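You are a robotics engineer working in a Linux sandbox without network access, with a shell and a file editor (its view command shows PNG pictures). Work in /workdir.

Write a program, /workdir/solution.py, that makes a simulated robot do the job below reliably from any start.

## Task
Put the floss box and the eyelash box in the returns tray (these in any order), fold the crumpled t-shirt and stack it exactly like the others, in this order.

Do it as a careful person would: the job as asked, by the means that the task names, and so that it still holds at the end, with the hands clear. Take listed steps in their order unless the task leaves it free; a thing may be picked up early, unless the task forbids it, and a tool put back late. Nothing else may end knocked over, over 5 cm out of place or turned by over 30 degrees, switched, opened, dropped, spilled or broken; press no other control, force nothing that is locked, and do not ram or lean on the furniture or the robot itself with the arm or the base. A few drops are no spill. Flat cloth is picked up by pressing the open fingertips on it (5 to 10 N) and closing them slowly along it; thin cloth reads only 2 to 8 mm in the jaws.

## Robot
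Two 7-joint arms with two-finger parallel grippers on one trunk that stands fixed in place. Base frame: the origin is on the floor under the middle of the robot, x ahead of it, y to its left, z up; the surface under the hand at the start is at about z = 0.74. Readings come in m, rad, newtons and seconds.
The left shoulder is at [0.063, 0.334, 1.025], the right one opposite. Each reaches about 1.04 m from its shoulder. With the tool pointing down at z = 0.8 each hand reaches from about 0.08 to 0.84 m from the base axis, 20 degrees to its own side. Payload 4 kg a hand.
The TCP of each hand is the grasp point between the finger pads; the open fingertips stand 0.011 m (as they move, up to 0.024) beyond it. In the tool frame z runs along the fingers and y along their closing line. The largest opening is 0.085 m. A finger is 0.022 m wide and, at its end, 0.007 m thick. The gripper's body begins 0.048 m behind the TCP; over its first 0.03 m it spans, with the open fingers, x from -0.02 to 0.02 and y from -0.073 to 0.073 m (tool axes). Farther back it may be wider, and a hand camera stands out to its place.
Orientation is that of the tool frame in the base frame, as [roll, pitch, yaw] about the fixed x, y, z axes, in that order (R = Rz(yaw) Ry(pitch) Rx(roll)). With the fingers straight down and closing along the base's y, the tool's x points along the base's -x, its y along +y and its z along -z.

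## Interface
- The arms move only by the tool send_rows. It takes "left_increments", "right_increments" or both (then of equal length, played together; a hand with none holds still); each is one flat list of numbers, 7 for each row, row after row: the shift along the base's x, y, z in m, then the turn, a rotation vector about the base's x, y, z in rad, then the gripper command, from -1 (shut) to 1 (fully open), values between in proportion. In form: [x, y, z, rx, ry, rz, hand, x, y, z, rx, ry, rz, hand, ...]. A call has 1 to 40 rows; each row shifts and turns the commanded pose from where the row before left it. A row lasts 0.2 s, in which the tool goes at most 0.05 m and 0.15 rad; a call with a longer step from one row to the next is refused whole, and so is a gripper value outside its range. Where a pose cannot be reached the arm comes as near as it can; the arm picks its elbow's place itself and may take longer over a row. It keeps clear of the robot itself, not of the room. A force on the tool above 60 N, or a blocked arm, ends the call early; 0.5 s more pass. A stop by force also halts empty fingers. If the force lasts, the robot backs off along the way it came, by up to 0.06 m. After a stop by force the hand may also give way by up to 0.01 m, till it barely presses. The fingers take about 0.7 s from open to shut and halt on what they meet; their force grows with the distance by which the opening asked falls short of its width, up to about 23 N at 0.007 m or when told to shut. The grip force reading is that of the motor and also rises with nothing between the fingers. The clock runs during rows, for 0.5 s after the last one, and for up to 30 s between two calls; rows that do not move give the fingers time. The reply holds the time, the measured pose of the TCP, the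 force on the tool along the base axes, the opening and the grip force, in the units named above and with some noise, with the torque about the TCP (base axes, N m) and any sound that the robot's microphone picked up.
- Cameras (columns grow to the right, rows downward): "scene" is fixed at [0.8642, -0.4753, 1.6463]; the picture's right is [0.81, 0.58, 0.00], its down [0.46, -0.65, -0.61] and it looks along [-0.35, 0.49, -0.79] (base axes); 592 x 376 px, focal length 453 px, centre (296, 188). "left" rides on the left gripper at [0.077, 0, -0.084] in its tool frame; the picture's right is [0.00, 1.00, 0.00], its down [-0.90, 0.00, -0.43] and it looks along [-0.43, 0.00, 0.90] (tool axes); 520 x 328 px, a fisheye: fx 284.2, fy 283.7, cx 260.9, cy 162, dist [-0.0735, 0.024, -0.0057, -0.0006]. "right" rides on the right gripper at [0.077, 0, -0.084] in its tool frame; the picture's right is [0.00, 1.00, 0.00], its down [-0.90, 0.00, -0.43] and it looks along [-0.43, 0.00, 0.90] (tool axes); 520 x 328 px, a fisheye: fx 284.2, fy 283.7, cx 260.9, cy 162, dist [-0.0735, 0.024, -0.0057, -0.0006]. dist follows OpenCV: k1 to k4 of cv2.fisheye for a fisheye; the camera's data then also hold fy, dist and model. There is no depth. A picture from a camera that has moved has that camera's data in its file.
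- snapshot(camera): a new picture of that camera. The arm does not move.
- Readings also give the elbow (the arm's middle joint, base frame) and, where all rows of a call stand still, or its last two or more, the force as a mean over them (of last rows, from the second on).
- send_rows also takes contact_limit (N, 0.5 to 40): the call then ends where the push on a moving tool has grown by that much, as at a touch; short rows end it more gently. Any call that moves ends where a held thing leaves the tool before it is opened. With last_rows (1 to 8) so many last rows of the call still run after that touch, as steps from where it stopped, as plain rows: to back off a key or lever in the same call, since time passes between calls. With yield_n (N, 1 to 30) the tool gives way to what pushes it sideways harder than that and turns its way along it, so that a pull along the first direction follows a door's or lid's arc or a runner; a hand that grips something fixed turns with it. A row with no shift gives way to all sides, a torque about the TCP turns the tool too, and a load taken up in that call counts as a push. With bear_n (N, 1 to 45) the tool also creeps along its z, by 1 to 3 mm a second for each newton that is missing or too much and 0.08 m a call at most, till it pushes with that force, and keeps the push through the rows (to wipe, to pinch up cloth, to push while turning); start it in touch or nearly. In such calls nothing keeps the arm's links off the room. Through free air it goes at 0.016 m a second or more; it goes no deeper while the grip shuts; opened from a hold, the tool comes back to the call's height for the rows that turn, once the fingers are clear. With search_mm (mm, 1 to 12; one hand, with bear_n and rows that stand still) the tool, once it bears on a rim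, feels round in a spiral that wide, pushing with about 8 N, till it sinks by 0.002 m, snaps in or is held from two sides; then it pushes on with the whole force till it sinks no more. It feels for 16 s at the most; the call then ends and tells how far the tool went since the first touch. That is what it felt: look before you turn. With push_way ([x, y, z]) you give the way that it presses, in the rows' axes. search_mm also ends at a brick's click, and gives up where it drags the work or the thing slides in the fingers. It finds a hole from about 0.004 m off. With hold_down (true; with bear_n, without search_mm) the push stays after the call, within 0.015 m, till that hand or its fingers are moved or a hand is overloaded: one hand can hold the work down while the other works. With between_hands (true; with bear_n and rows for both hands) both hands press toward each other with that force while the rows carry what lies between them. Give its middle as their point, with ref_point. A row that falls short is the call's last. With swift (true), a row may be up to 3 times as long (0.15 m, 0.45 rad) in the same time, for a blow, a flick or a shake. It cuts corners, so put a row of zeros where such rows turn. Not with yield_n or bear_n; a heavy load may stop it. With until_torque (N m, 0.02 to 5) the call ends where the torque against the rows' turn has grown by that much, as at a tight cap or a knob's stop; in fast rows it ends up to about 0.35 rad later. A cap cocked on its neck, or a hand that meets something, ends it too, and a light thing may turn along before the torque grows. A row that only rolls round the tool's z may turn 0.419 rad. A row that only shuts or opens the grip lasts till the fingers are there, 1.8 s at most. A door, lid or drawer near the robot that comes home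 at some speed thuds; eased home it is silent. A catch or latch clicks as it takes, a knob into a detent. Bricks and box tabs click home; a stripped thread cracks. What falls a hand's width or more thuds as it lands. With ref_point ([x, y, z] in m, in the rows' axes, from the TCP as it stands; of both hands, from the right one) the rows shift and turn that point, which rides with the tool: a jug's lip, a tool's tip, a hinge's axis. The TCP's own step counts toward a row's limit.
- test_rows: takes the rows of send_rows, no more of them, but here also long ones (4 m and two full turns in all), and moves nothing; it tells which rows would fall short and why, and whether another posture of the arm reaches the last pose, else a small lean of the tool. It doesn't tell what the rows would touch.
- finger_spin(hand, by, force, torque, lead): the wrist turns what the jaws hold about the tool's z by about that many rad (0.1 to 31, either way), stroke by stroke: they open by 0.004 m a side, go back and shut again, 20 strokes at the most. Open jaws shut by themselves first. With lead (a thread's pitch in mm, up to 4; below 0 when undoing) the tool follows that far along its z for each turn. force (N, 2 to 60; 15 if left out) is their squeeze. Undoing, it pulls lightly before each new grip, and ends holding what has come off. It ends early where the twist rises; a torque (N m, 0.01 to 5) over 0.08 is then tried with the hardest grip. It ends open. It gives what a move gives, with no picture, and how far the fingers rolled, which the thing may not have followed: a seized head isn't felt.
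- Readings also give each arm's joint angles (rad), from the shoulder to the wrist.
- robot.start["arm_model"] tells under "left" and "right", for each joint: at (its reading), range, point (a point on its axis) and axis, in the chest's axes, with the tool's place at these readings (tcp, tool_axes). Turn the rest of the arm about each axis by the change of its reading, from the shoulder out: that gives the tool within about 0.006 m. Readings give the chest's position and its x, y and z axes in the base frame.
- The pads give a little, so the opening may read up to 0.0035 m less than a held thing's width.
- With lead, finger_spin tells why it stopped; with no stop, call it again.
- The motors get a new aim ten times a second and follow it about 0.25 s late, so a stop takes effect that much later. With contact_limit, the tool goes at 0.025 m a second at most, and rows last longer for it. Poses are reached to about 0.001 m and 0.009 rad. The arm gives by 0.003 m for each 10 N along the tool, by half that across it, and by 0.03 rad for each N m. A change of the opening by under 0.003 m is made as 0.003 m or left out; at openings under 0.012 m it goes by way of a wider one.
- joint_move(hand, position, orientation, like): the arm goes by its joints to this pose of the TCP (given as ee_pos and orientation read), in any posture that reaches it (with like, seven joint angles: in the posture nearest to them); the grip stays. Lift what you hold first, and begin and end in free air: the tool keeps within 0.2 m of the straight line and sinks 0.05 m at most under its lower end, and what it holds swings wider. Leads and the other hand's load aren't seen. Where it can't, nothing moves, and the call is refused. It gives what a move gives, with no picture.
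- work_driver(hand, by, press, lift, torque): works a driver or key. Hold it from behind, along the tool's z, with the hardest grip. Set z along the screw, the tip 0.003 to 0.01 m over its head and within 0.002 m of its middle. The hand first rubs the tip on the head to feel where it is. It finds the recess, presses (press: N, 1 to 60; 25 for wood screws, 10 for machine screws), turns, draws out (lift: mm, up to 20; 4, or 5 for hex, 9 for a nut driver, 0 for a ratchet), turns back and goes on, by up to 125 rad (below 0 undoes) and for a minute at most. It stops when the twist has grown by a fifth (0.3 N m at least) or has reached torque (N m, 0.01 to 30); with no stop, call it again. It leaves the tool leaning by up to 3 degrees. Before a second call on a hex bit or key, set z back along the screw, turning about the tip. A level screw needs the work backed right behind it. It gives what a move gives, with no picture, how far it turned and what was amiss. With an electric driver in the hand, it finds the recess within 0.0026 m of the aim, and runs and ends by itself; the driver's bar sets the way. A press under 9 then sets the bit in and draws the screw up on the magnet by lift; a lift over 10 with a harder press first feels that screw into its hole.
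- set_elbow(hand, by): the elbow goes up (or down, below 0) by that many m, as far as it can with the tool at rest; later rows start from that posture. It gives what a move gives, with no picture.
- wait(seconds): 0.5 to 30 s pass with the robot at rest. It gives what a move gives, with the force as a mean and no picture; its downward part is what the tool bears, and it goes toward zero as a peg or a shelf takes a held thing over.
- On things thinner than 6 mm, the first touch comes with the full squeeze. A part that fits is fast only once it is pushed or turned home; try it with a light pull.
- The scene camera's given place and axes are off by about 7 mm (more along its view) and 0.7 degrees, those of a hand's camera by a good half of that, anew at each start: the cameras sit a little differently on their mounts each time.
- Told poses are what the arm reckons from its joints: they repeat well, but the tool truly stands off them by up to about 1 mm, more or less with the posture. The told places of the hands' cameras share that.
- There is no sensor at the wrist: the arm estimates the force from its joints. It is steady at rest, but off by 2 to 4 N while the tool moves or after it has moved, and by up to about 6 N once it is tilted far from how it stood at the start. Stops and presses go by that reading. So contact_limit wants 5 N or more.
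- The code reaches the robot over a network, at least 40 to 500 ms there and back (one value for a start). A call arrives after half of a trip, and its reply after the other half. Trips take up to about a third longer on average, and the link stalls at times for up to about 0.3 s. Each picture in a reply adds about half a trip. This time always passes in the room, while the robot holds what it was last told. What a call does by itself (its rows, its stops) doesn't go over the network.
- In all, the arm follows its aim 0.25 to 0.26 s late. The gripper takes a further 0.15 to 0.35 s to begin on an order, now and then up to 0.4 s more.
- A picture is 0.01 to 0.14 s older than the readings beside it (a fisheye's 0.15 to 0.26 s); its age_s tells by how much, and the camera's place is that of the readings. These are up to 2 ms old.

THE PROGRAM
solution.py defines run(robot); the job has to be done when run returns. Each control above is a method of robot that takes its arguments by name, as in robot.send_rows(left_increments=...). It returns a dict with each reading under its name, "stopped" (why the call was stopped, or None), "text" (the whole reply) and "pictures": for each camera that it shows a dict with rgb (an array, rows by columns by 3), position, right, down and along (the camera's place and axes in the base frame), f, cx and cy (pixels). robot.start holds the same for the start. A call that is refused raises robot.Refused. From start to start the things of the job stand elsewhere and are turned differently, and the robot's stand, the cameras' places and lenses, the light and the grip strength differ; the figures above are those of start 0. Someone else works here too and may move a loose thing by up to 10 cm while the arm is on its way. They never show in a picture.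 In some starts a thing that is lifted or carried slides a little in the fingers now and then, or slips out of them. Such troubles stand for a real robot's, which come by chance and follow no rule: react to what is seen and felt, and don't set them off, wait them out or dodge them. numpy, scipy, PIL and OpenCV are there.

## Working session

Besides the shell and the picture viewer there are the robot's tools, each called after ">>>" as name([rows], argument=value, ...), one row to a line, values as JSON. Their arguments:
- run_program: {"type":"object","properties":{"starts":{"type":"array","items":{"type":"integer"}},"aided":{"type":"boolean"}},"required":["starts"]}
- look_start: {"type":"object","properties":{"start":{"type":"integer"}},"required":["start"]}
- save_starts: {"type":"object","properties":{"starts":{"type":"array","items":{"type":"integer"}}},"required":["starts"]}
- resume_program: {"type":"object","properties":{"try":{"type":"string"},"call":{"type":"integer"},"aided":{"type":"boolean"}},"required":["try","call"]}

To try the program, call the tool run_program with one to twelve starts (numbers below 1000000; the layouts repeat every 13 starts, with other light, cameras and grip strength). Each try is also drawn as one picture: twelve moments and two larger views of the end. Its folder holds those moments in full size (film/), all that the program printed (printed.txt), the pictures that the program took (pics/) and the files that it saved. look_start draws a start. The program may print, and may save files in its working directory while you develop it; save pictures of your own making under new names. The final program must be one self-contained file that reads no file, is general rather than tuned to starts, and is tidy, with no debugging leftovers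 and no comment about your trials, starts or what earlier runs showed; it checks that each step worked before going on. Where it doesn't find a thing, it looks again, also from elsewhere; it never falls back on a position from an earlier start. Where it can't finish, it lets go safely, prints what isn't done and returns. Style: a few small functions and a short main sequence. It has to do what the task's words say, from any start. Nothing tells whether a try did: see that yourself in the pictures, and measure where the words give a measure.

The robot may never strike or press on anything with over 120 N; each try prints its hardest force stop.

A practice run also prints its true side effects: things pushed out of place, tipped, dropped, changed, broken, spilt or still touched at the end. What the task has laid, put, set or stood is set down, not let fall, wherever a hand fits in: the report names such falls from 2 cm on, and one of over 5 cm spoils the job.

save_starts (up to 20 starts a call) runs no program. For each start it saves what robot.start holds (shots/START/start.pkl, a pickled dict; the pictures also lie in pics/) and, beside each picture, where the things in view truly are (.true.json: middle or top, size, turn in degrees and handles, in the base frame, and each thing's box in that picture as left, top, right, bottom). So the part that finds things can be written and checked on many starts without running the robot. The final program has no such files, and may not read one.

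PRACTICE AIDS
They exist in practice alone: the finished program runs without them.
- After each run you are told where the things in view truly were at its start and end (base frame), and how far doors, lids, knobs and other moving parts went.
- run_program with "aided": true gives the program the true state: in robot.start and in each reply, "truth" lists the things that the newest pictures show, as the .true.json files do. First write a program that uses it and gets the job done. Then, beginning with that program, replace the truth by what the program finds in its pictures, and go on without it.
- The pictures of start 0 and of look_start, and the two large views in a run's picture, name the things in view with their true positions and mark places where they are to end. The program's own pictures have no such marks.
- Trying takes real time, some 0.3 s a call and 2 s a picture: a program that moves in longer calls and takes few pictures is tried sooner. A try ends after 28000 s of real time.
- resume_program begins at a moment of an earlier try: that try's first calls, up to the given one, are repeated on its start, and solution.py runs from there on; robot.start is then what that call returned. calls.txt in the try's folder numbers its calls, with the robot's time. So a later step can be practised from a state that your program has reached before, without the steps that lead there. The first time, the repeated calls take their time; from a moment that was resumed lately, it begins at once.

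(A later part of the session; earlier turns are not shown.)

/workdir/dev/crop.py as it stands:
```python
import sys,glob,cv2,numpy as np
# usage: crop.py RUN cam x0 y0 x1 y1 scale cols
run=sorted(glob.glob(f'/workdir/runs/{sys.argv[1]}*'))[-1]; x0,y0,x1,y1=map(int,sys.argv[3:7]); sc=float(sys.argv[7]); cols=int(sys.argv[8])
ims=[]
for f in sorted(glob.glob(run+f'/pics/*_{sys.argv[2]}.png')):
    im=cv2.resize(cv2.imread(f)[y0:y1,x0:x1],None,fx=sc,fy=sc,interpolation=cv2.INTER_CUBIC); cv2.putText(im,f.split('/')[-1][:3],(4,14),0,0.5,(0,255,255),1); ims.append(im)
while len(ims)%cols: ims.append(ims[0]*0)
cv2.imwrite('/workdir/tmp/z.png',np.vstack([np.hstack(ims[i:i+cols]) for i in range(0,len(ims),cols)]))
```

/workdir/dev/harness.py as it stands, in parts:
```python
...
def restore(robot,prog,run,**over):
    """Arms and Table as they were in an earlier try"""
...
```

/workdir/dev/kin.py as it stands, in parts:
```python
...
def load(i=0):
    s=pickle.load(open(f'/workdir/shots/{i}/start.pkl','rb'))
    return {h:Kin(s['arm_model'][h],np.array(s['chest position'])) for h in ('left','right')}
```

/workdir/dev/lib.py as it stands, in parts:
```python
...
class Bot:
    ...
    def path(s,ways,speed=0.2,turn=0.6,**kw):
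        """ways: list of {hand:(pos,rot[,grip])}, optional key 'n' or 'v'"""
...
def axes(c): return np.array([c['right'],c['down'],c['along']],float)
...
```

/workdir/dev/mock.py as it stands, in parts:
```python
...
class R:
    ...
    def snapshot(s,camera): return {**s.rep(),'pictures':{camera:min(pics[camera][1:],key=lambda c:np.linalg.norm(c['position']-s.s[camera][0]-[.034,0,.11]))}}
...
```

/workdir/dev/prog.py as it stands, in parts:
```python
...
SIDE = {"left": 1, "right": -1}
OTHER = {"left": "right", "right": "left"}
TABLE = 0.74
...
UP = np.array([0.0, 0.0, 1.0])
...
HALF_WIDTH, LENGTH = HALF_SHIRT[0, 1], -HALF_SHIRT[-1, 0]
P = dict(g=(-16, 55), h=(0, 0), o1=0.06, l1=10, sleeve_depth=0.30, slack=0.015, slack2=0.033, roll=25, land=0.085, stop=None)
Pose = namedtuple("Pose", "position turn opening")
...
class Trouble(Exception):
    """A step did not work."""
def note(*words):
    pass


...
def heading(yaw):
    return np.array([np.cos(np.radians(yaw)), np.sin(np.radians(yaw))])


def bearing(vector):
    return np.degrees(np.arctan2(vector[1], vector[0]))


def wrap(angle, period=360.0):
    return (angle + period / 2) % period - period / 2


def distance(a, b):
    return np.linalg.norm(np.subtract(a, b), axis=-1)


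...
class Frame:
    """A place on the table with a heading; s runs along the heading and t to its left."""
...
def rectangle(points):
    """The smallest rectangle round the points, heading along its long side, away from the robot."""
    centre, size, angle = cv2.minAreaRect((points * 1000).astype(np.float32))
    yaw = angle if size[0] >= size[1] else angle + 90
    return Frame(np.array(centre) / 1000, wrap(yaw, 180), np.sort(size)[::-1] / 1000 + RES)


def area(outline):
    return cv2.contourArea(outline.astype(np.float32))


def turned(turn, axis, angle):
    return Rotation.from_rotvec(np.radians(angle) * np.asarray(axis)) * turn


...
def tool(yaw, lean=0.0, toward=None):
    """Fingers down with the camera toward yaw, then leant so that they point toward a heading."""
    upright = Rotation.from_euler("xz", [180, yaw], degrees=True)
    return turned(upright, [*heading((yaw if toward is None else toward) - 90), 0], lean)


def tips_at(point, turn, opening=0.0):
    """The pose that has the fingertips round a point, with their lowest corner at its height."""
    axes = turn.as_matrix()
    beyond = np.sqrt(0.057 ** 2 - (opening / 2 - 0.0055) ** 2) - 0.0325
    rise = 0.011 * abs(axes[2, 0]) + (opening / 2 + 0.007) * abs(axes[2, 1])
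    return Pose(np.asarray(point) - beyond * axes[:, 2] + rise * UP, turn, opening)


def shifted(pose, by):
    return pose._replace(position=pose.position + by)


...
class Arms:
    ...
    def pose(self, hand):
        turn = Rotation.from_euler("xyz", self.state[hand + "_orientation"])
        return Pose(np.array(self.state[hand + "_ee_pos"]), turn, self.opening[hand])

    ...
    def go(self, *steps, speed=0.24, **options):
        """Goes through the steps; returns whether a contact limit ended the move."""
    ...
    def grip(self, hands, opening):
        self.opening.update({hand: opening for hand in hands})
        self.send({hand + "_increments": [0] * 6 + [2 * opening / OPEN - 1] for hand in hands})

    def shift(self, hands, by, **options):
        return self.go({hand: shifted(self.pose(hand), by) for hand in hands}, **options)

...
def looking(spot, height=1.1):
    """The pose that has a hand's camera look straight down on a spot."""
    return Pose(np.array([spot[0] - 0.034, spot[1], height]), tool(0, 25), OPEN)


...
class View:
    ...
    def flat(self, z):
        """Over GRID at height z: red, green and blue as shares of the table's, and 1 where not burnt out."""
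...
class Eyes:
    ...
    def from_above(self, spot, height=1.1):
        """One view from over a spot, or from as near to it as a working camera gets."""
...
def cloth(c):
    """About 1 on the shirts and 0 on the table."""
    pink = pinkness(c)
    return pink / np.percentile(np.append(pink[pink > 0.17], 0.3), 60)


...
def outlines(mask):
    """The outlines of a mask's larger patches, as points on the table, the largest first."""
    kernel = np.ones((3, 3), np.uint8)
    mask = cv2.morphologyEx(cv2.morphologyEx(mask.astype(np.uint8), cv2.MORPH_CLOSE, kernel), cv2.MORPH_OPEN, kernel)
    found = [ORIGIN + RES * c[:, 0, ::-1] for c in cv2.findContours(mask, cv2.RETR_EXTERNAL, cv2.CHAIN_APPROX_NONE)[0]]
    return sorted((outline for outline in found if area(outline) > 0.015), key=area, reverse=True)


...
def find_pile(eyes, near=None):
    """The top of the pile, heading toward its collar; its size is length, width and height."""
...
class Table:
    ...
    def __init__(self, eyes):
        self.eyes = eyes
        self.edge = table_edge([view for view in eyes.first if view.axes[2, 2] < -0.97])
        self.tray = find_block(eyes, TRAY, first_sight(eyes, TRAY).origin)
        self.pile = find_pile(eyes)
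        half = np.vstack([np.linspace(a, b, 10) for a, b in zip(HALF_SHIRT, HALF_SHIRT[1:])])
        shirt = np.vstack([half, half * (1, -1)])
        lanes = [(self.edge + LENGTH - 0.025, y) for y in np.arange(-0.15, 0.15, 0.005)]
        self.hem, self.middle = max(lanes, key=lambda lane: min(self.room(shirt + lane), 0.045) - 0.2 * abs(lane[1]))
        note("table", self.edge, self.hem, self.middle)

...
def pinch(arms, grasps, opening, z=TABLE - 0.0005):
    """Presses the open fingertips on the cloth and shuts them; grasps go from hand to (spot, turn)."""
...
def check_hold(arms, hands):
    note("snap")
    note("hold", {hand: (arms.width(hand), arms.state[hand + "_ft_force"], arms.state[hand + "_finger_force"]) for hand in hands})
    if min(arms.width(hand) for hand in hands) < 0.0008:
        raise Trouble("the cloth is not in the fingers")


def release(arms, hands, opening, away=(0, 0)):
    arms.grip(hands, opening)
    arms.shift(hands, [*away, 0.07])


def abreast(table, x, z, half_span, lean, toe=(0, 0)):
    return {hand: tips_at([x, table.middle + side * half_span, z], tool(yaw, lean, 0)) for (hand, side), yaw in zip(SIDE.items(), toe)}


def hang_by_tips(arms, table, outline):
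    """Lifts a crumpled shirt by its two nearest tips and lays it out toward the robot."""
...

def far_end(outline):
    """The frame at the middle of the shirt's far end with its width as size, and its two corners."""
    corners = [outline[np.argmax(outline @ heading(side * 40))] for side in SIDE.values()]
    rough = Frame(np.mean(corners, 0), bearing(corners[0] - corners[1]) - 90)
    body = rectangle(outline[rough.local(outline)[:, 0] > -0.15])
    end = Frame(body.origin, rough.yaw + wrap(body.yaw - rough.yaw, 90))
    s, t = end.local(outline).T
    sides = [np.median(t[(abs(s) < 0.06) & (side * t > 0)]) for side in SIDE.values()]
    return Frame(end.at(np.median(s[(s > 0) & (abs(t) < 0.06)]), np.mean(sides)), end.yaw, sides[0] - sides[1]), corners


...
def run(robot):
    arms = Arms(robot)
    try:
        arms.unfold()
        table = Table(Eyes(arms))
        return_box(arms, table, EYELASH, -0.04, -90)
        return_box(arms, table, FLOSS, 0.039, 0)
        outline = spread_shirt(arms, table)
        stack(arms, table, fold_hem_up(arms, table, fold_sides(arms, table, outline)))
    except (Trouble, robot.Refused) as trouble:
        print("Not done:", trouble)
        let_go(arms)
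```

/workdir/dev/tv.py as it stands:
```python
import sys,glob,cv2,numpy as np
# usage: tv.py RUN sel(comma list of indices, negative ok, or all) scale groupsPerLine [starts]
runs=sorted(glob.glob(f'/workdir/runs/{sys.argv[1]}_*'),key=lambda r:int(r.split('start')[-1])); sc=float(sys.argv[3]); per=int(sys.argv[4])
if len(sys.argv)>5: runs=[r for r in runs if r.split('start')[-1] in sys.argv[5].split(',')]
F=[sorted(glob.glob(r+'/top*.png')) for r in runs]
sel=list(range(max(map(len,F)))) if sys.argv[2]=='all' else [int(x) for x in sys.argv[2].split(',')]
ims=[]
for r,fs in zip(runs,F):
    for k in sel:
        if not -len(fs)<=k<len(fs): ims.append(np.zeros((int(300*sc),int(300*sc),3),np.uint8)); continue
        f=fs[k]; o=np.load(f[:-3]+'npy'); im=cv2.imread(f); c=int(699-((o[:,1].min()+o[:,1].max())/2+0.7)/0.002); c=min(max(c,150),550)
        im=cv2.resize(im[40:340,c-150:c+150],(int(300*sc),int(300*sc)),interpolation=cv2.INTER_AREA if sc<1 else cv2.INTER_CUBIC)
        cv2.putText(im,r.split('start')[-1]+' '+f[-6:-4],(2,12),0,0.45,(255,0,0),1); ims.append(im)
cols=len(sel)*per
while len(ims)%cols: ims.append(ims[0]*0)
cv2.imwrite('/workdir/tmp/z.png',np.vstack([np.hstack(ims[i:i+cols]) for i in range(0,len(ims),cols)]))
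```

```bash
cd /workdir; cat > solution.py <<'E'
import sys; sys.path.insert(0,'/workdir/dev')
import prog, harness
from prog import *
prog.SNAPS=True
def fold_under(arms, shirt, hand, side, line, lift):
    yaw = shirt.yaw; own=SIDE[hand]
    holds = {hand: (0.014, tool(yaw - own * 10, 48)), OTHER[hand]: (0.405, tool(yaw + own * 5, 25))}
    def at(t, z):
        return {h: tips_at(shirt.at(-d, side * t, TABLE + z), turn) for h, (d, turn) in holds.items()}
    arms.go(at(line, 0.15))
    pinch(arms, {h: (shirt.at(-d, side * line), turn) for h, (d, turn) in holds.items()}, 0.035)
    arms.go(at(line - lift + 0.02, lift), speed=0.15); prog.note('snap')
    arms.go(at(line - 0.07, 0.07), speed=0.12); prog.note('snap')
    arms.go(at(line, 0.008), speed=0.12); prog.note('snap')
    release(arms, SIDE, 0.025)
    arms.go({hand: Pose(shirt.at(-0.17, own * 0.2, 0.95), arms.pose(hand).turn, 0.02)})
def entry(robot):
    arms,table=harness.restore(robot,prog,'015_start9')
    shirt=Frame((0.916,0.105),2.5)
    fold_under(arms,shirt,'left',-1,0.09,0.185)
    o=table.shirt(); prog.note('snap')
    end=far_end(o)[0]; shirt=Frame(end.at(0,end.size/2-HALF_WIDTH),end.yaw); prog.note(shirt.origin,shirt.yaw,end.size)
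    fold_under(arms,shirt,'left',1,0.09,0.175)
    o=table.shirt(); prog.note('snap'); r=rectangle(o); prog.note(r.origin,r.yaw,r.size)
def run(robot):
    harness.go(robot,prog,entry)
E
```

```text
(no output)
```

>>> resume_program(try="015_start9", call=74, aided=true)

```text
start 9: the program ran to its end; ended at 182 s after 19 calls; force stops 0; side effects: none; picture: runs/022_start9/film.png
truly, at the start (base frame, m): floss box middle [0.563, 0.392, 0.752], turned 8.0 degrees; returns top [0.753, 0.48, 0.744], turned -81.0 degrees; eyelash box middle [0.567, -0.233, 0.75], turned 164.0 degrees; pink t-shirt middle [0.652, 0.161, 0.752], its own corners (two of the hem, then the upper outer ends) [[0.773, 0.264, 0.763], [0.6, 0.148, 0.771], [0.666, -0.083, 0.741], [0.511, 0.209, 0.753]], the middle of its top edge [0.708, 0.166, 0.742], 41% lying open; returns tray middle [0.753, 0.48, 0.76], turned -81.0 degrees
truly, at the end (base frame, m): floss box middle [0.793, 0.487, 0.756], turned 99.0 degrees; returns top [0.753, 0.48, 0.744], turned -81.0 degrees; eyelash box middle [0.715, 0.474, 0.754], turned -171.0 degrees; pink t-shirt middle [0.692, 0.115, 0.746], its own corners (two of the hem, then the upper outer ends) [[0.914, 0.248, 0.742], [0.916, 0.051, 0.746], [0.59, 0.129, 0.741], [0.574, 0.321, 0.75]], the middle of its top edge [0.497, 0.069, 0.742], 75% lying open; folded pink t-shirt middle [0.845, -0.267, 0.792], turned -56.0 degrees; returns tray middle [0.753, 0.48, 0.76], turned -81.0 degrees; folded pink t-shirt middle [0.843, -0.272, 0.771], turned -55.0 degrees
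CRASH                                                        ~~~~~~~~~^^^^^^^^^^^^^^^^^^^^^^^^^^^^^^^^^
  File "/workdir/dev/harness.py", line 10, in note
    if a[0]=='outline':
       ^^^^^^^^^^^^^^^
ValueError: The truth value of an array with more than one element is ambiguous. Use a.any() or a.all()
```

```bash
cd /workdir; grep -v "^ \|mean force\|snap" runs/022_start9/log.txt | cut -c1-400; python3 dev/crop.py 022 scene 150 80 500 376 1.1 4
```

```text
[0 0s] P {'g': (-16, 55), 'h': (0, 0), 'o1': 0.06, 'l1': 10, 'sleeve_depth': 0.3, 'slack': 0.015, 'slack2': 0.033, 'roll': 25, 'land': 0.085, 'stop': None}
[6 166s] hold {'left': (0.0043, [1.6, -1.1, 4.2], 1.7), 'right': (0.0026, [-0.5, -0.3, 3.7], 21.7)}
[18 181s] top00 own [[0.914, 0.248, 0.742], [0.916, 0.051, 0.746], [0.59, 0.129, 0.741], [0.574, 0.321, 0.75]] neck [0.497, 0.069, 0.742] open 0.75 TOP 0.763
[19 181s] Traceback (most recent call last):
ValueError: The truth value of an array with more than one element is ambiguous. Use a.any() or a.all()

[19 181s] end real 302 {'name': 'pink t-shirt', 'centre': [0.692, 0.115, 0.746], 'corners': [[0.914, 0.248, 0.742], [0.574, 0.321, 0.75], [0.504, -0.009, 0.755], [0.919, 0.001, 0.757]], 'top_z': 0.763, 'own_corners': [[0.914, 0.248, 0.742], [0.916, 0.051, 0.746], [0.59, 0.129, 0.741], [0.574, 0.321, 0.75]], 'lies_open': 0.75, 'neck': [0.497, 0.069, 0.742]}
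```

View /workdir/tmp/z.png

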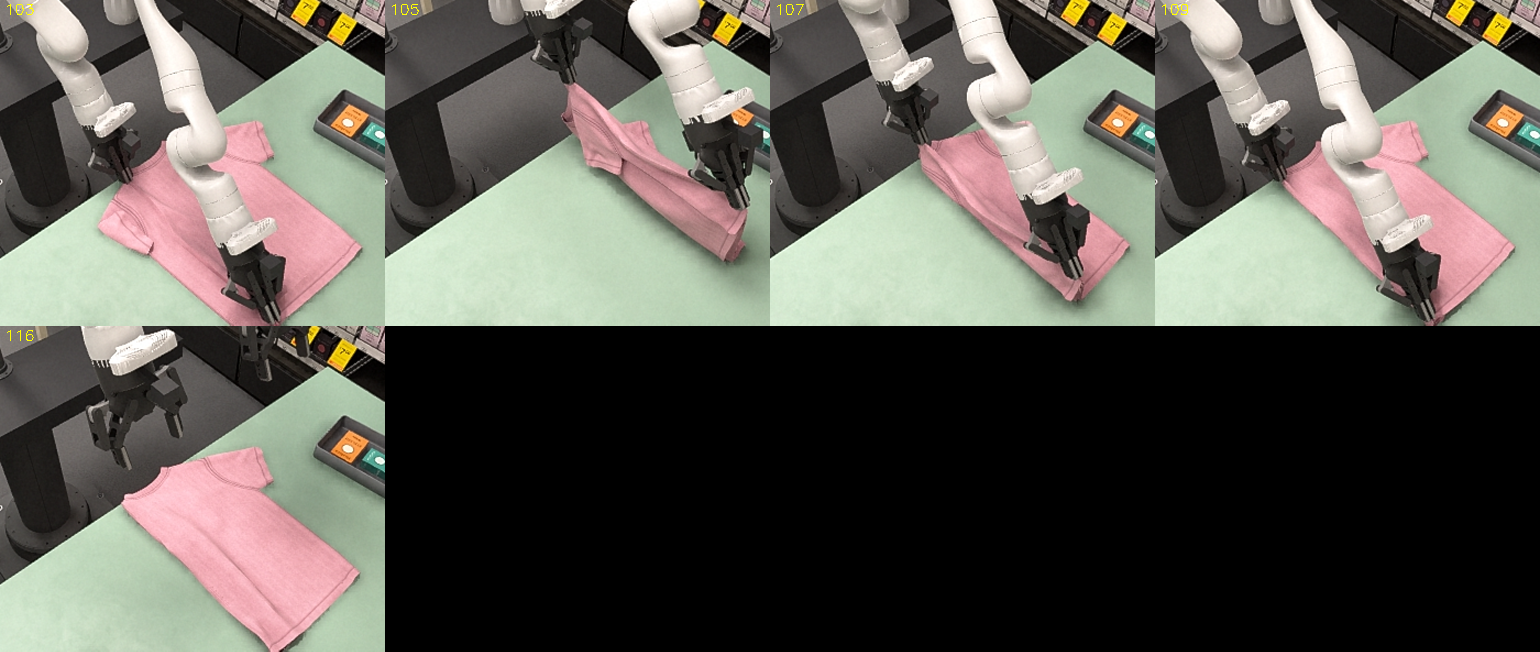

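```bash
cd /workdir; sed -i "s/        if a\[0\]=='outline':/        if not isinstance(a[0],str): a=('-',*a)\n        if a[0]=='outline':/" dev/harness.py; sed -n 8,14p dev/harness.py | cut -c1-100
```

```text
    def w(s,*a): print(f'[{s.n} {s.clock:.0f}s]',*a,file=s.f,flush=True)
    def note(s,*a):
        if not isinstance(a[0],str): a=('-',*a)
        if a[0]=='outline':
            p=s.prog; z=a[3] if len(a)>3 else 0.748
            im=np.ascontiguousarray(np.clip(np.dstack([p.merged(a[1],lambda c:c[...,k],z) for k in (
            cv2.imwrite(f'top{s.k:02d}.png',im[::-1,::-1]); np.save(f'top{s.k:02d}.npy',a[2])
```

```bash
cd /workdir; cp dev/prog.py dev/prog_v1.py; python3 - <<'E'
s=open('dev/prog.py').read()
a=s.index('def far_end'); b=s.index('def run(robot)')
s=s[:a]+'''def end_of(outline, yaw):
    """The frame at the middle of the shirt's end, heading into it, with its width as size; and its left and right corner."""
    corners = [outline[np.argmin(outline @ heading(yaw - side * 40))] for side in SIDE.values()]
    rough = Frame(np.mean(corners, 0), bearing(corners[0] - corners[1]) - 90)
    body = rectangle(outline[rough.local(outline)[:, 0] < 0.16])
    end = Frame(body.origin, rough.yaw + wrap(body.yaw - rough.yaw, 90))
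    s, t = end.local(outline).T
    sides = [np.median(t[(abs(s) < 0.06) & (side * t > 0)]) for side in SIDE.values()]
    return Frame(end.at(np.median(s[(s < 0) & (abs(t) < 0.06)]), np.mean(sides)), end.yaw, sides[0] - sides[1]), corners


def hem_shows(outline, yaw):
    hem, corners = end_of(outline, yaw)
    note("hem", yaw, hem.origin.round(3), round(hem.yaw, 1), round(hem.size, 3), round(hem.local(outline)[:, 0].max(), 3), round(area(outline), 4))
    return all(distance(corner, hem.at(0, side * HALF_WIDTH)) < 0.03 for corner, side in zip(corners, SIDE.values()))


def turn_over(arms, table, outline):
    """Lifts the shirt by its hem at the far end and lays it down collar first, toward the robot."""
    hem = end_of(outline, 180)[0]
    half_span = hem.size / 2 - P["hem_in"]
    pinch(arms, {hand: (hem.at(0.013, -side * half_span), tool(hem.yaw - 180, 35)) for hand, side in SIDE.items()}, 0.035)
    half_span, x = half_span - P["narrow"], table.hem
    arms.go(*(abreast(table, x + out, z, half_span, lean) for out, z, lean in ((0.25, 0.95, 35), (0.22, 1.22, 55), (0.43, 1.23, 80))), speed=0.2)
    check_hold(arms, SIDE)
    way = ((0.44, 1.2, 80), (0.40, 1.14, 75), (0.03, 0.775, 30), (0.013, 0.747, 28))
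    arms.go(*(abreast(table, x + out, z, half_span, lean) for out, z, lean in way), speed=0.2)
    release(arms, SIDE, 0.03)


def spread_shirt(arms, table):
    """Gets the shirt's body to lie flat and face up with its hem at the robot; returns its outline."""
    for _ in range(8):
        outline = table.shirt()
        if hem_shows(outline, 0) and np.ptp(outline[:, 0]) > LENGTH - 0.035:
            return outline
        if hem_shows(outline, 180):
            turn_over(arms, table, outline)
        else:
            hang_by_tips(arms, table, outline)
    raise Trouble("the shirt does not lie flat")


def collar_of(outline, hem):
    """The middle of the line through the collar's two points."""
    s, t = hem.local(outline).T
    across = np.arange(-0.076, 0.077, 0.004)
    shape = np.interp(abs(across), *COLLAR)

    def misfit(middle):
        top = np.array([np.max(s[abs(t - middle - by) < 0.003], initial=0) for by in across]) - shape
        line = np.polyfit(across, top, 1)
        return np.std(top - np.polyval(line, across)), line[1], middle

    best = min(map(misfit, np.arange(-0.08, 0.08, 0.002)))
    note("collar", np.round(best, 4), np.round([np.max(s[abs(t - best[2] - by) < 0.003], initial=0) for by in np.arange(-0.1, 0.101, 0.01)], 3))
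    return hem.at(*best[1:])


def fold_side(arms, table, hem, collar, side, lines):
    """Pinches both ends of a fold line, lifts it till the side hangs free, and lays the side under the body."""
    shirt = Frame(hem, bearing(collar - hem))
    far = "left" if collar[1] > 0 else "right"
    length = distance(hem, collar)
    holds = {far: (length - 0.04, 1, lines[1], tool(shirt.yaw - SIDE[far] * 10, 48)),
             OTHER[far]: (0.014, -1, lines[0], tool(shirt.yaw + SIDE[far] * 5, 25))}

    def at(inward, z, taut):
        return {hand: tips_at(shirt.at(s + end * taut, side * (t - inward), TABLE + z), turn) for hand, (s, end, t, turn) in holds.items()}

    arms.go({hand: pose._replace(opening=0.035) for hand, pose in at(0, 0.17, 0).items()})
    pinch(arms, {hand: (shirt.at(s, side * t), turn) for hand, (s, _, t, turn) in holds.items()}, 0.035)
    lift, taut = P["lift"], P["taut"]
    arms.go(at(lift - 0.025, lift, taut), speed=0.15)
    check_hold(arms, SIDE)
    arms.go(at(0.065, 0.07, taut), at(P["back"], 0.008, taut), speed=0.12)
    release(arms, SIDE, 0.025)
    arms.go({far: Pose(shirt.at(0.27, SIDE[far] * 0.2, 0.98), arms.pose(far).turn, 0.025)})


def edge_of(outline, shirt, side, s):
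    """How far the cloth reaches to one side at that place along the shirt."""
    local = shirt.local(outline)
    return np.max(side * local[abs(local[:, 0] - s) < 0.004, 1], initial=0)


def fold_sides(arms, table, outline):
    line = table.pile.size[1] / 2 - P["bulge"]
    hem = end_of(outline, 0)[0]
    fold_side(arms, table, hem.origin, collar_of(outline, hem), -1, (line, line))
    outline = table.shirt()
    hem = end_of(outline, 0)[0]
    collar = collar_of(outline, hem)
    middle = hem.at(0, hem.size / 2 - HALF_WIDTH)
    shirt = Frame(middle, bearing(collar - middle))
    edges = [edge_of(outline, shirt, -1, s) for s in (0.03, 0.1, 0.17, 0.24, 0.31, 0.38)]
    note("first side", shirt.origin.round(3), round(shirt.yaw, 1), np.round(edges, 3))
    fold_side(arms, table, middle, collar, 1, (line, line))
    outline = table.shirt(TABLE + 0.01)
    strip = rectangle(outline)
    note("strip", strip.origin.round(3), round(strip.yaw, 1), strip.size.round(3), [np.round([edge_of(outline, strip, side, d) for d in np.linspace(-0.19, 0.16, 6)], 3) for side in (1, -1)])
    collar_of(outline, Frame(strip.at(-strip.size[0] / 2, 0), strip.yaw))
    return strip


def fold_in_half(arms, table, strip):
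    """Pinches both sides of the strip at its middle, lifts it and lays the lower half under the chest."""
    s, half_span = strip.size[0] / 2 - table.pile.size[0] + P["short"], strip.size[1] / 2 - 0.018
    turns = {hand: tool(strip.yaw - side * 90, 22) for hand, side in SIDE.items()}

    def at(ahead, z, lean):
        return {hand: tips_at(strip.at(s + ahead, side * half_span, TABLE + z), turned(turns[hand], [*-strip.axes[1], 0], lean)) for hand, side in SIDE.items()}

    pinch(arms, {hand: (strip.at(s, side * half_span), turns[hand]) for hand, side in SIDE.items()}, 0.05)
    arms.go(at(0.03, 0.08, 15), at(0.13, 0.235, 45), speed=0.15)
    check_hold(arms, SIDE)
    arms.go(at(0.07, 0.16, 40), at(-0.09, 0.015, 25), speed=0.12)
    release(arms, SIDE, 0.03)
    outline = table.shirt(TABLE + 0.02)
    packet = rectangle(outline)
    note("packet", packet.origin.round(3), round(packet.yaw, 1), packet.size.round(3), round(area(outline) / np.prod(packet.size), 3))
    return packet


def stack(arms, table, packet, s):
    """Takes the folded shirt by its fold and lays it on the pile, collar first."""
    pile = table.pile = find_pile(table.eyes, table.pile.origin)
    hand = "left" if pile.origin[1] > 0 else "right"
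    top = TABLE + pile.size[2]

    def holding(frame, s, z, lean):
        return {hand: tips_at(frame.at(s, 0, z), turned(tool(frame.yaw - SIDE[hand] * 90, 12), [*-frame.axes[1], 0], lean))}

    turn = holding(packet, 0, 0, 0)[hand].turn
    arms.go({hand: Pose(packet.at(s, 0, 0.95), turn, 0.06), OTHER[hand]: looking((0.654, packet.origin[1] - SIDE[hand] * 0.35))})
    pinch(arms, {hand: (packet.at(s, 0), turn)}, P["o3"], TABLE - 0.001)
    arms.go(holding(packet, s + 0.04, TABLE + 0.08, 15), holding(packet, s + 0.12, top + 0.26, 50), speed=0.15)
    check_hold(arms, [hand])
    arms.go(holding(pile, 0.11, top + 0.26, 62), speed=0.15)
    note("snap")
    arms.go(holding(pile, 0.11, top + 0.21, 62), holding(pile, 0.02, top + 0.12, 60), holding(pile, -P["land"], top + 0.012, P["l3"]), speed=0.12)
    check_hold(arms, [hand])
    held = arms.pose(hand)
    arms.go({hand: shifted(held, 0.008 * UP)._replace(opening=0.02)})
    arms.grip([hand], 0.026)
    arms.shift([hand], [*(pile.axes[0] * -0.05), 0.03], speed=0.1)
    arms.shift([hand], [*(pile.axes[0] * -0.01), 0.1])
    view = table.eyes.from_above(pile.origin)
    note("snap")
    outline = outlines(cloth(view.flat(top + 0.02)) > 0.55)[0]
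    note("outline", [view], outline, top + 0.02)
    note("stacked", pile.local(outline).min(0).round(3), pile.local(outline).max(0).round(3))


def shirt_job(arms, table):
    strip = fold_sides(arms, table, spread_shirt(arms, table))
    if P["half"]:
        packet = fold_in_half(arms, table, strip)
        stack(arms, table, packet, 0.012 - packet.size[0] / 2)
    else:
        stack(arms, table, strip, strip.size[0] / 2 - table.pile.size[0] + P["short"])


'''+s[b:]
a=s.index("        outline = spread_shirt(arms, table)\n"); b=s.index("    except (Trouble, robot.Refused)")
s=s[:a]+"        shirt_job(arms, table)\n"+s[b:]
import re
s=re.sub(r"P = dict\(.*\n","P = dict(g=(-16, 55), h=(0, 0), o1=0.06, l1=10, hem_in=0.012, narrow=0.002, lift=0.18, taut=0.004, back=0.003, bulge=0.004, short=0.0, half=True, o3=0.06, land=0.10, l3=50)\nCOLLAR = ([0, 0.025, 0.045, 0.055, 0.135], [-0.02, -0.017, -0.007, 0, -0.045])\n",s)
s=s.replace("lanes = [(self.edge + LENGTH - 0.025, y)","lanes = [(self.edge + 0.004, y)")
s=s.replace("shirt = np.vstack([half, half * (1, -1)])","shirt = np.vstack([half * (-1, 1), half * (-1, -1)])")
open('dev/prog.py','w').write(s)
E
cat > solution.py <<'E'
import sys; sys.path.insert(0,'/workdir/dev')
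import prog, harness
from prog import *
prog.SNAPS=True
def entry(robot):
    arms,table=harness.restore(robot,prog,'015_start9'); table.hem=table.edge+0.004
    shirt_job(arms,table)
def run(robot):
    harness.go(robot,prog,entry)
E
python3 -c "
import sys; sys.path.insert(0,'dev')
import prog,numpy as np
prog.note=print
for k in (1,2):
    o=np.load(f'runs/015_start9/top0{k}.npy'); print(prog.hem_shows(o,180),prog.hem_shows(o,0))
prog.collar_of(o,prog.end_of(o,180)[0])
"
```

```text
hem 180 [0.856 0.082] -181.5 0.317 0.334 0.1087
hem 0 [0.535 0.092] -1.7 0.331 0.322 0.1087
True False
hem 180 [0.916 0.105] -178.5 0.314 0.438 0.1397
hem 0 [0.496 0.11 ] -2.5 0.397 0.432 0.1397
True False
collar [0.0042 0.4372 0.01  ] [0.404 0.408 0.415 0.419 0.427 0.433 0.432 0.424 0.42  0.42  0.421 0.421
 0.421 0.425 0.434 0.438 0.43  0.424 0.417 0.413 0.407]
```

```bash
cd /workdir; sed -i 's/^COLLAR = .*/COLLAR = ([0, 0.025, 0.04, 0.046, 0.135], [-0.015, -0.013, -0.003, 0, -0.05])/' dev/prog.py
```

```text
(no output)
```

>>> resume_program(try="015_start9", call=64, aided=true)

```text
start 9: the program ran to its end; ended at 312 s after 104 calls; force stops 0; side effects: none; picture: runs/023_start9/film.png
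truly, at the start (base frame, m): floss box middle [0.563, 0.392, 0.752], turned 8.0 degrees; returns top [0.753, 0.48, 0.744], turned -81.0 degrees; eyelash box middle [0.567, -0.233, 0.75], turned 164.0 degrees; pink t-shirt middle [0.652, 0.161, 0.752], its own corners (two of the hem, then the upper outer ends) [[0.773, 0.264, 0.763], [0.6, 0.148, 0.771], [0.666, -0.083, 0.741], [0.511, 0.209, 0.753]], the middle of its top edge [0.708, 0.166, 0.742], 41% lying open; returns tray middle [0.753, 0.48, 0.76], turned -81.0 degrees
truly, at the end (base frame, m): floss box middle [0.793, 0.487, 0.756], turned 99.0 degrees; returns top [0.753, 0.48, 0.744], turned -81.0 degrees; eyelash box middle [0.715, 0.474, 0.754], turned -171.0 degrees; pink t-shirt middle [0.617, 0.101, 0.748], its own corners (two of the hem, then the upper outer ends) [[0.517, 0.317, 0.742], [0.708, 0.138, 0.741], [0.514, -0.132, 0.741], [0.79, 0.227, 0.744]], the middle of its top edge [0.71, -0.022, 0.742], 56% lying open; returns tray middle [0.753, 0.48, 0.76], turned -81.0 degrees; folded pink t-shirt middle [0.843, -0.272, 0.771], turned -55.0 degrees; folded pink t-shirt middle [0.845, -0.267, 0.792], turned -56.0 degrees; folded pink t-shirt middle [0.852, -0.274, 0.75], turned -57.0 degrees
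CRASH y", line 731, in shirt_job
    strip = fold_sides(arms, table, spread_shirt(arms, table))
                                    ~~~~~~~~~~~~^^^^^^^^^^^^^
  File "/workdir/dev/prog.py", line 616, in spread_shirt
    raise Trouble("the shirt does not lie flat")
prog.Trouble: the shirt does not lie flat
```

```bash
cd /workdir; grep -v "^ \|mean force\|snap" runs/023_start9/log.txt | cut -c1-330; python3 dev/tv.py 023 all 1 1; cp tmp/z.png tmp/a.png; python3 dev/crop.py 023 scene 60 40 480 376 0.95 4
```

```text
[0 0s] P {'g': (-16, 55), 'h': (0, 0), 'o1': 0.06, 'l1': 10, 'hem_in': 0.012, 'narrow': 0.002, 'lift': 0.18, 'taut': 0.004, 'back': 0.003, 'bulge': 0.004, 'short': 0.0, 'half': True, 'o3': 0.06, 'land': 0.1, 'l3': 50}
[4 136s] top00 own [[0.856, 0.245, 0.742], [0.848, -0.079, 0.742], [0.528, -0.144, 0.741], [0.526, 0.315, 0.75]] neck [0.629, 0.085, 0.742] open 0.76 TOP 0.773
[4 136s] hem 0 [0.535 0.092] -1.7 0.335 0.322 0.1088
[4 136s] hem 180 [0.856 0.083] -181.1 0.318 0.336 0.1088
[8 142s] hold {'left': (0.0033, [0.2, -1.0, 2.4], 21.9), 'right': (0.0033, [-0.4, 1.4, 4.9], 21.7)}
[10 147s] hold {'left': (0.0026, [1.7, -1.7, 0.5], 22.2), 'right': (0.0033, [-0.1, 4.0, 3.6], 22.1)}
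[16 157s] top01 own [[0.522, 0.247, 0.75], [0.526, -0.048, 0.749], [0.772, -0.148, 0.746], [0.786, 0.331, 0.742]] neck [0.867, 0.093, 0.743] open 0.87 TOP 0.765
[16 157s] hem 0 [0.487 0.106] -1.5 0.31 0.393 0.1298
[16 157s] hem 180 [0.869 0.093] -181.5 0.418 0.387 0.1298
[16 157s] tips [array([0.48800001, 0.25400001]), array([ 0.764     , -0.15000001])] 26.339650107706248 {'left': (array([0.497, 0.246]), array([180.,   0.,  10.])), 'right': (array([ 0.762, -0.138]), array([-180.,    0.,   81.]))}
[20 165s] hold {'left': (0.0059, [0.6, -3.2, 16.9], 14.6), 'right': (0.004, [-2.6, 0.2, 9.5], 21.9)}
[23 171s] hold {'left': (0.0053, [1.0, -2.5, 0.7], 13.9), 'right': (0.004, [0.4, 0.7, -0.1], 22.3)}
[29 179s] top02 own [[0.537, 0.345, 0.778], [0.694, 0.142, 0.741], [0.52, -0.138, 0.744], [0.812, 0.245, 0.743]] neck [0.735, -0.002, 0.744] open 0.63 TOP 0.778
[29 179s] hem 0 [0.529 0.102] -0.7 0.398 0.281 0.0906
[29 179s] hem 180 [0.774 0.061] -197.2 0.363 0.327 0.0906
[29 179s] tips [array([0.52200001, 0.34400001]), array([ 0.51200002, -0.132     ])] -9.20351463415912 {'left': (array([0.528, 0.334]), array([180.,   0., -25.])), 'right': (array([ 0.522, -0.126]), array([180.,   0.,  46.]))}
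[33 188s] hold {'left': (0.005, [-0.8, -1.2, 14.8], 22.0), 'right': (0.0059, [-1.2, 0.7, 11.2], 3.2)}
[36 194s] hold {'left': (0.0043, [0.8, -1.6, 0.6], 21.1), 'right': (0.004, [-1.1, 0.6, 0.9], 21.8)}
[42 203s] top03 own [[0.501, 0.308, 0.751], [0.708, 0.141, 0.742], [0.517, -0.134, 0.745], [0.821, 0.234, 0.744]] neck [0.737, -0.011, 0.743] open 0.62 TOP 0.776
[42 203s] hem 0 [0.54  0.104] 1.6 0.314 0.284 0.0895
[42 203s] hem 180 [0.777 0.05 ] -199.1 0.367 0.346 0.0895
[42 203s] tips [array([0.51800001, 0.33000001]), array([ 0.51800001, -0.132     ])] -8.0 {'left': (array([0.525, 0.32 ]), array([180.,   0., -24.])), 'right': (array([ 0.528, -0.125]), array([180.,   0.,  47.]))}
[46 210s] hold {'left': (0.005, [-1.6, -0.9, 8.9], 21.3), 'right': (0.0043, [0.3, 1.2, 7.3], 21.7)}
[49 216s] hold {'left': (0.005, [0.1, -1.4, -1.5], 21.9), 'right': (0.0043, [-0.1, -0.5, 0.8], 22.0)}
[55 225s] top04 own [[0.498, 0.313, 0.75], [0.698, 0.136, 0.741], [0.506, -0.13, 0.743], [0.81, 0.227, 0.743]] neck [0.721, -0.018, 0.743] open 0.61 TOP 0.781
[55 225s] hem 0 [0.534 0.109] -0.3 0.299 0.276 0.0872
[55 225s] hem 180 [0.764 0.044] -200.0 0.366 0.337 0.0872
[55 225s] tips [array([0.514     , 0.32800001]), array([ 0.50599998, -0.12800001])] -9.005088008338433 {'left': (array([0.523, 0.32 ]), array([180.,   0., -25.])), 'right': (array([ 0.516, -0.121]), array([180.,   0.,  46.]))}
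[59 231s] hold {'left': (0.005, [0.4, -0.3, 10.4], 22.2), 'right': (0.005, [-2.0, 0.9, 10.2], 22.2)}
[62 238s] hold {'left': (0.005, [0.4, -2.4, -1.0], 22.2), 'right': (0.0043, [-0.6, 1.0, 0.9], 22.2)}
[68 248s] top05 own [[0.501, 0.322, 0.743], [0.689, 0.136, 0.741], [0.502, -0.139, 0.743], [0.789, 0.229, 0.743]] neck [0.708, -0.02, 0.743] open 0.58 TOP 0.777
[68 248s] hem 0 [0.527 0.096] -1.8 0.337 0.257 0.0821
[68 248s] hem 180 [0.748 0.041] -198.0 0.372 0.311 0.0821
[68 248s] tips [array([0.52200001, 0.33199999]), array([ 0.50599998, -0.14      ])] -9.941490371925013 {'left': (array([0.527, 0.321]), array([180.,   0., -26.])), 'right': (array([ 0.515, -0.132]), array([180.,   0.,  45.]))}
[72 254s] hold {'left': (0.0056, [0.1, -2.6, 11.3], 21.6), 'right': (0.005, [-1.0, -0.3, 6.3], 13.1)}
[75 260s] hold {'left': (0.0053, [1.2, -1.6, -0.4], 22.0), 'right': (0.004, [0.1, 0.3, 0.6], 22.0)}
[81 269s] top06 own [[0.51, 0.337, 0.742], [0.695, 0.136, 0.742], [0.503, -0.135, 0.745], [0.777, 0.234, 0.744]] neck [0.704, -0.015, 0.742] open 0.57 TOP 0.785
[81 269s] hem 0 [0.516 0.095] -0.8 0.374 0.259 0.0824
[81 269s] hem 180 [0.742 0.049] -196.2 0.365 0.302 0.0824
[81 269s] tips [array([0.51800001, 0.338     ]), array([ 0.50599998, -0.138     ])] -9.444128468230517 {'left': (array([0.521, 0.326]), array([180.,   0., -25.])), 'right': (array([ 0.515, -0.13 ]), array([180.,   0.,  46.]))}
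[85 279s] hold {'left': (0.005, [0.6, -1.7, 9.9], 5.2), 'right': (0.0036, [-3.7, 1.7, 8.3], 21.6)}
[88 284s] hold {'left': (0.0043, [0.2, -2.7, -0.1], 5.4), 'right': (0.0036, [-0.2, -0.2, 0.3], 21.3)}
[94 293s] top07 own [[0.52, 0.323, 0.742], [0.707, 0.135, 0.741], [0.511, -0.132, 0.743], [0.791, 0.226, 0.743]] neck [0.713, -0.024, 0.742] open 0.56 TOP 0.78
[94 293s] hem 0 [0.532 0.099] -2.3 0.377 0.255 0.0818
[94 293s] hem 180 [0.754 0.041] -198.0 0.362 0.307 0.0818
[94 293s] tips [array([0.52600002, 0.33199999]), array([ 0.50800002, -0.138     ])] -10.193235464018585 {'left': (array([0.534, 0.323]), array([180.,   0., -26.])), 'right': (array([ 0.518, -0.131]), array([180.,   0.,  45.]))}
[98 300s] hold {'left': (0.004, [1.0, 0.2, 10.2], 22.6), 'right': (0.0033, [-1.1, -0.4, 9.8], 22.6)}
[101 306s] hold {'left': (0.004, [2.0, -0.2, 0.6], 22.2), 'right': (0.0033, [0.2, 1.4, 0.1], 22.2)}
[104 312s] Traceback (most recent call last):
prog.Trouble: the shirt does not lie flat

[104 312s] end real 1320 {'name': 'pink t-shirt', 'centre': [0.617, 0.101, 0.748], 'corners': [[0.785, 0.238, 0.746], [0.511, 0.319, 0.749], [0.512, -0.135, 0.751], [0.689, -0.074, 0.743]], 'top_z': 0.781, 'own_corners': [[0.517, 0.317, 0.742], [0.708, 0.138, 0.741], [0.514, -0.132, 0.741], [0.79, 0.227, 0.744]], 'lies_open': 0.
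```

```bash
cd /workdir; python3 - <<'E'
import cv2,glob,numpy as np
a=cv2.imread('tmp/a.png')[:,:900]; z=cv2.imread('tmp/z.png')[:319,:798]
z=cv2.resize(z,(900,360)); cv2.imwrite('tmp/z.png',np.vstack([a,z]))
E
cat runs/023_start9/calls.txt | sed -n 64,82p | tr '\n' ';'
```

```text
64 133.4 s snapshot;65 134.5 s wait;66 135.9 s send_rows;67 136.0 s snapshot;68 136.2 s snapshot;69 139.2 s send_rows;70 140.8 s send_rows;71 142.2 s send_rows;72 142.3 s snapshot;73 146.7 s send_rows;74 146.8 s snapshot;75 151.0 s send_rows;76 153.2 s send_rows;77 154.2 s send_rows;78 156.7 s send_rows;79 156.7 s snapshot;80 156.9 s snapshot;81 160.3 s send_rows;82 161.9 s send_rows;
```

View /workdir/tmp/z.png

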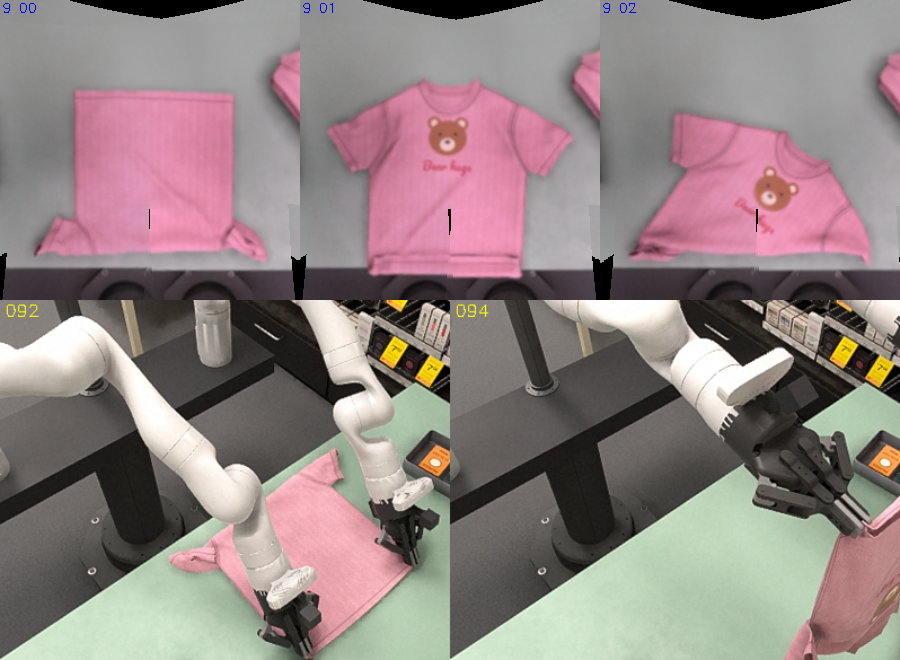

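```bash
cd /workdir; cat > solution.py <<'E'
import sys; sys.path.insert(0,'/workdir/dev')
import prog, harness
from prog import *
def entry(robot):
    arms,table=harness.restore(robot,prog,'015_start9'); x=table.hem=table.edge+0.004
    def show():
        robot.snapshot(camera='scene')
        t=robot.truth['pink t-shirt']; robot.w(t['own_corners'],t['neck'])
    hs=0.145
    arms.go(*(abreast(table, x + out, z, hs, lean) for out, z, lean in ((0.25, 0.95, 35), (0.22, 1.22, 55), (0.49, 1.22, 88))), speed=0.2); show()
    for out,z,l in ((0.49,1.18,88),(0.45,1.12,80),(0.35,1.02,65),(0.2,0.88,48),(0.1,0.79,36),(0.03,0.755,30),(0.013,0.747,28)):
        arms.go(abreast(table,x+out,z,hs,l),speed=0.15); show()
    release(arms,SIDE,0.03); table.shirt()
def run(robot):
    harness.go(robot,prog,entry)
E
```

```text
(no output)
```

>>> resume_program(try="023_start9", call=72, aided=true)

```text
start 9: the program ran to its end; ended at 165 s after 22 calls; force stops 0; side effects: none; picture: runs/024_start9/film.png
truly, at the start (base frame, m): floss box middle [0.563, 0.392, 0.752], turned 8.0 degrees; returns top [0.753, 0.48, 0.744], turned -81.0 degrees; eyelash box middle [0.567, -0.233, 0.75], turned 164.0 degrees; pink t-shirt middle [0.652, 0.161, 0.752], its own corners (two of the hem, then the upper outer ends) [[0.773, 0.264, 0.763], [0.6, 0.148, 0.771], [0.666, -0.083, 0.741], [0.511, 0.209, 0.753]], the middle of its top edge [0.708, 0.166, 0.742], 41% lying open; returns tray middle [0.753, 0.48, 0.76], turned -81.0 degrees
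truly, at the end (base frame, m): floss box middle [0.793, 0.487, 0.756], turned 99.0 degrees; returns top [0.753, 0.48, 0.744], turned -81.0 degrees; eyelash box middle [0.715, 0.474, 0.754], turned -171.0 degrees; pink t-shirt middle [0.674, 0.097, 0.745], its own corners (two of the hem, then the upper outer ends) [[0.523, 0.244, 0.752], [0.523, -0.05, 0.751], [0.796, -0.043, 0.758], [0.801, 0.251, 0.762]], the middle of its top edge [0.867, 0.091, 0.743], 82% lying open; folded pink t-shirt middle [0.845, -0.267, 0.792], turned -56.0 degrees; returns tray middle [0.753, 0.48, 0.76], turned -81.0 degrees; folded pink t-shirt middle [0.843, -0.272, 0.771], turned -55.0 degrees
```

```bash
cd /workdir; grep -v "^ \|mean force\|snap" runs/024_start9/log.txt | cut -c1-330; python3 dev/tv.py 024 all 1 1; cp tmp/z.png tmp/a.png; python3 dev/crop.py 024 scene 200 60 592 376 0.8 4; python3 -c "
import cv2,numpy as np
a=cv2.imread('tmp/a.png'); z=cv2.imread('tmp/z.png'); a=cv2.resize(a,(z.shape[0],)*2); cv2.imwrite('tmp/z.png',np.hstack([z,a]))"
```

```text
[0 0s] P {'g': (-16, 55), 'h': (0, 0), 'o1': 0.06, 'l1': 10, 'hem_in': 0.012, 'narrow': 0.002, 'lift': 0.18, 'taut': 0.004, 'back': 0.003, 'bulge': 0.004, 'short': 0.0, 'half': True, 'o3': 0.06, 'land': 0.1, 'l3': 50}
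[3 148s] [[1.0, 0.24, 1.23], [0.997, -0.055, 1.233], [1.046, -0.063, 0.889], [1.027, 0.263, 0.884]] [1.021, 0.094, 0.821]
[5 150s] [[1.002, 0.24, 1.19], [0.998, -0.055, 1.192], [1.027, -0.055, 0.841], [1.012, 0.268, 0.84]] [0.994, 0.093, 0.778]
[7 151s] [[0.961, 0.241, 1.128], [0.958, -0.054, 1.131], [0.972, -0.068, 0.783], [0.969, 0.272, 0.783]] [0.964, 0.095, 0.742]
[9 153s] [[0.861, 0.241, 1.027], [0.858, -0.056, 1.03], [0.923, -0.052, 0.755], [0.918, 0.273, 0.751]] [0.962, 0.095, 0.742]
[11 155s] [[0.709, 0.242, 0.882], [0.709, -0.054, 0.886], [0.911, -0.045, 0.759], [0.899, 0.26, 0.762]] [0.961, 0.094, 0.743]
[13 157s] [[0.608, 0.24, 0.789], [0.607, -0.055, 0.793], [0.876, -0.041, 0.759], [0.875, 0.261, 0.767]] [0.941, 0.093, 0.742]
[15 158s] [[0.537, 0.241, 0.753], [0.537, -0.054, 0.757], [0.816, -0.042, 0.758], [0.819, 0.26, 0.766]] [0.883, 0.093, 0.743]
[17 159s] [[0.52, 0.241, 0.744], [0.519, -0.055, 0.748], [0.799, -0.043, 0.759], [0.801, 0.251, 0.762]] [0.867, 0.091, 0.743]
[22 165s] top00 own [[0.523, 0.244, 0.752], [0.523, -0.05, 0.751], [0.796, -0.043, 0.758], [0.801, 0.251, 0.762]] neck [0.867, 0.091, 0.743] open 0.82 TOP 0.779
[22 165s] end real 201 {'name': 'pink t-shirt', 'centre': [0.674, 0.097, 0.745], 'corners': [[0.801, 0.295, 0.747], [0.492, 0.254, 0.755], [0.489, -0.055, 0.75], [0.8, -0.101, 0.749]], 'top_z': 0.779, 'own_corners': [[0.523, 0.244, 0.752], [0.523, -0.05, 0.751], [0.796, -0.043, 0.758], [0.801, 0.251, 0.762]], 'lies_open': 0.82, 
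```

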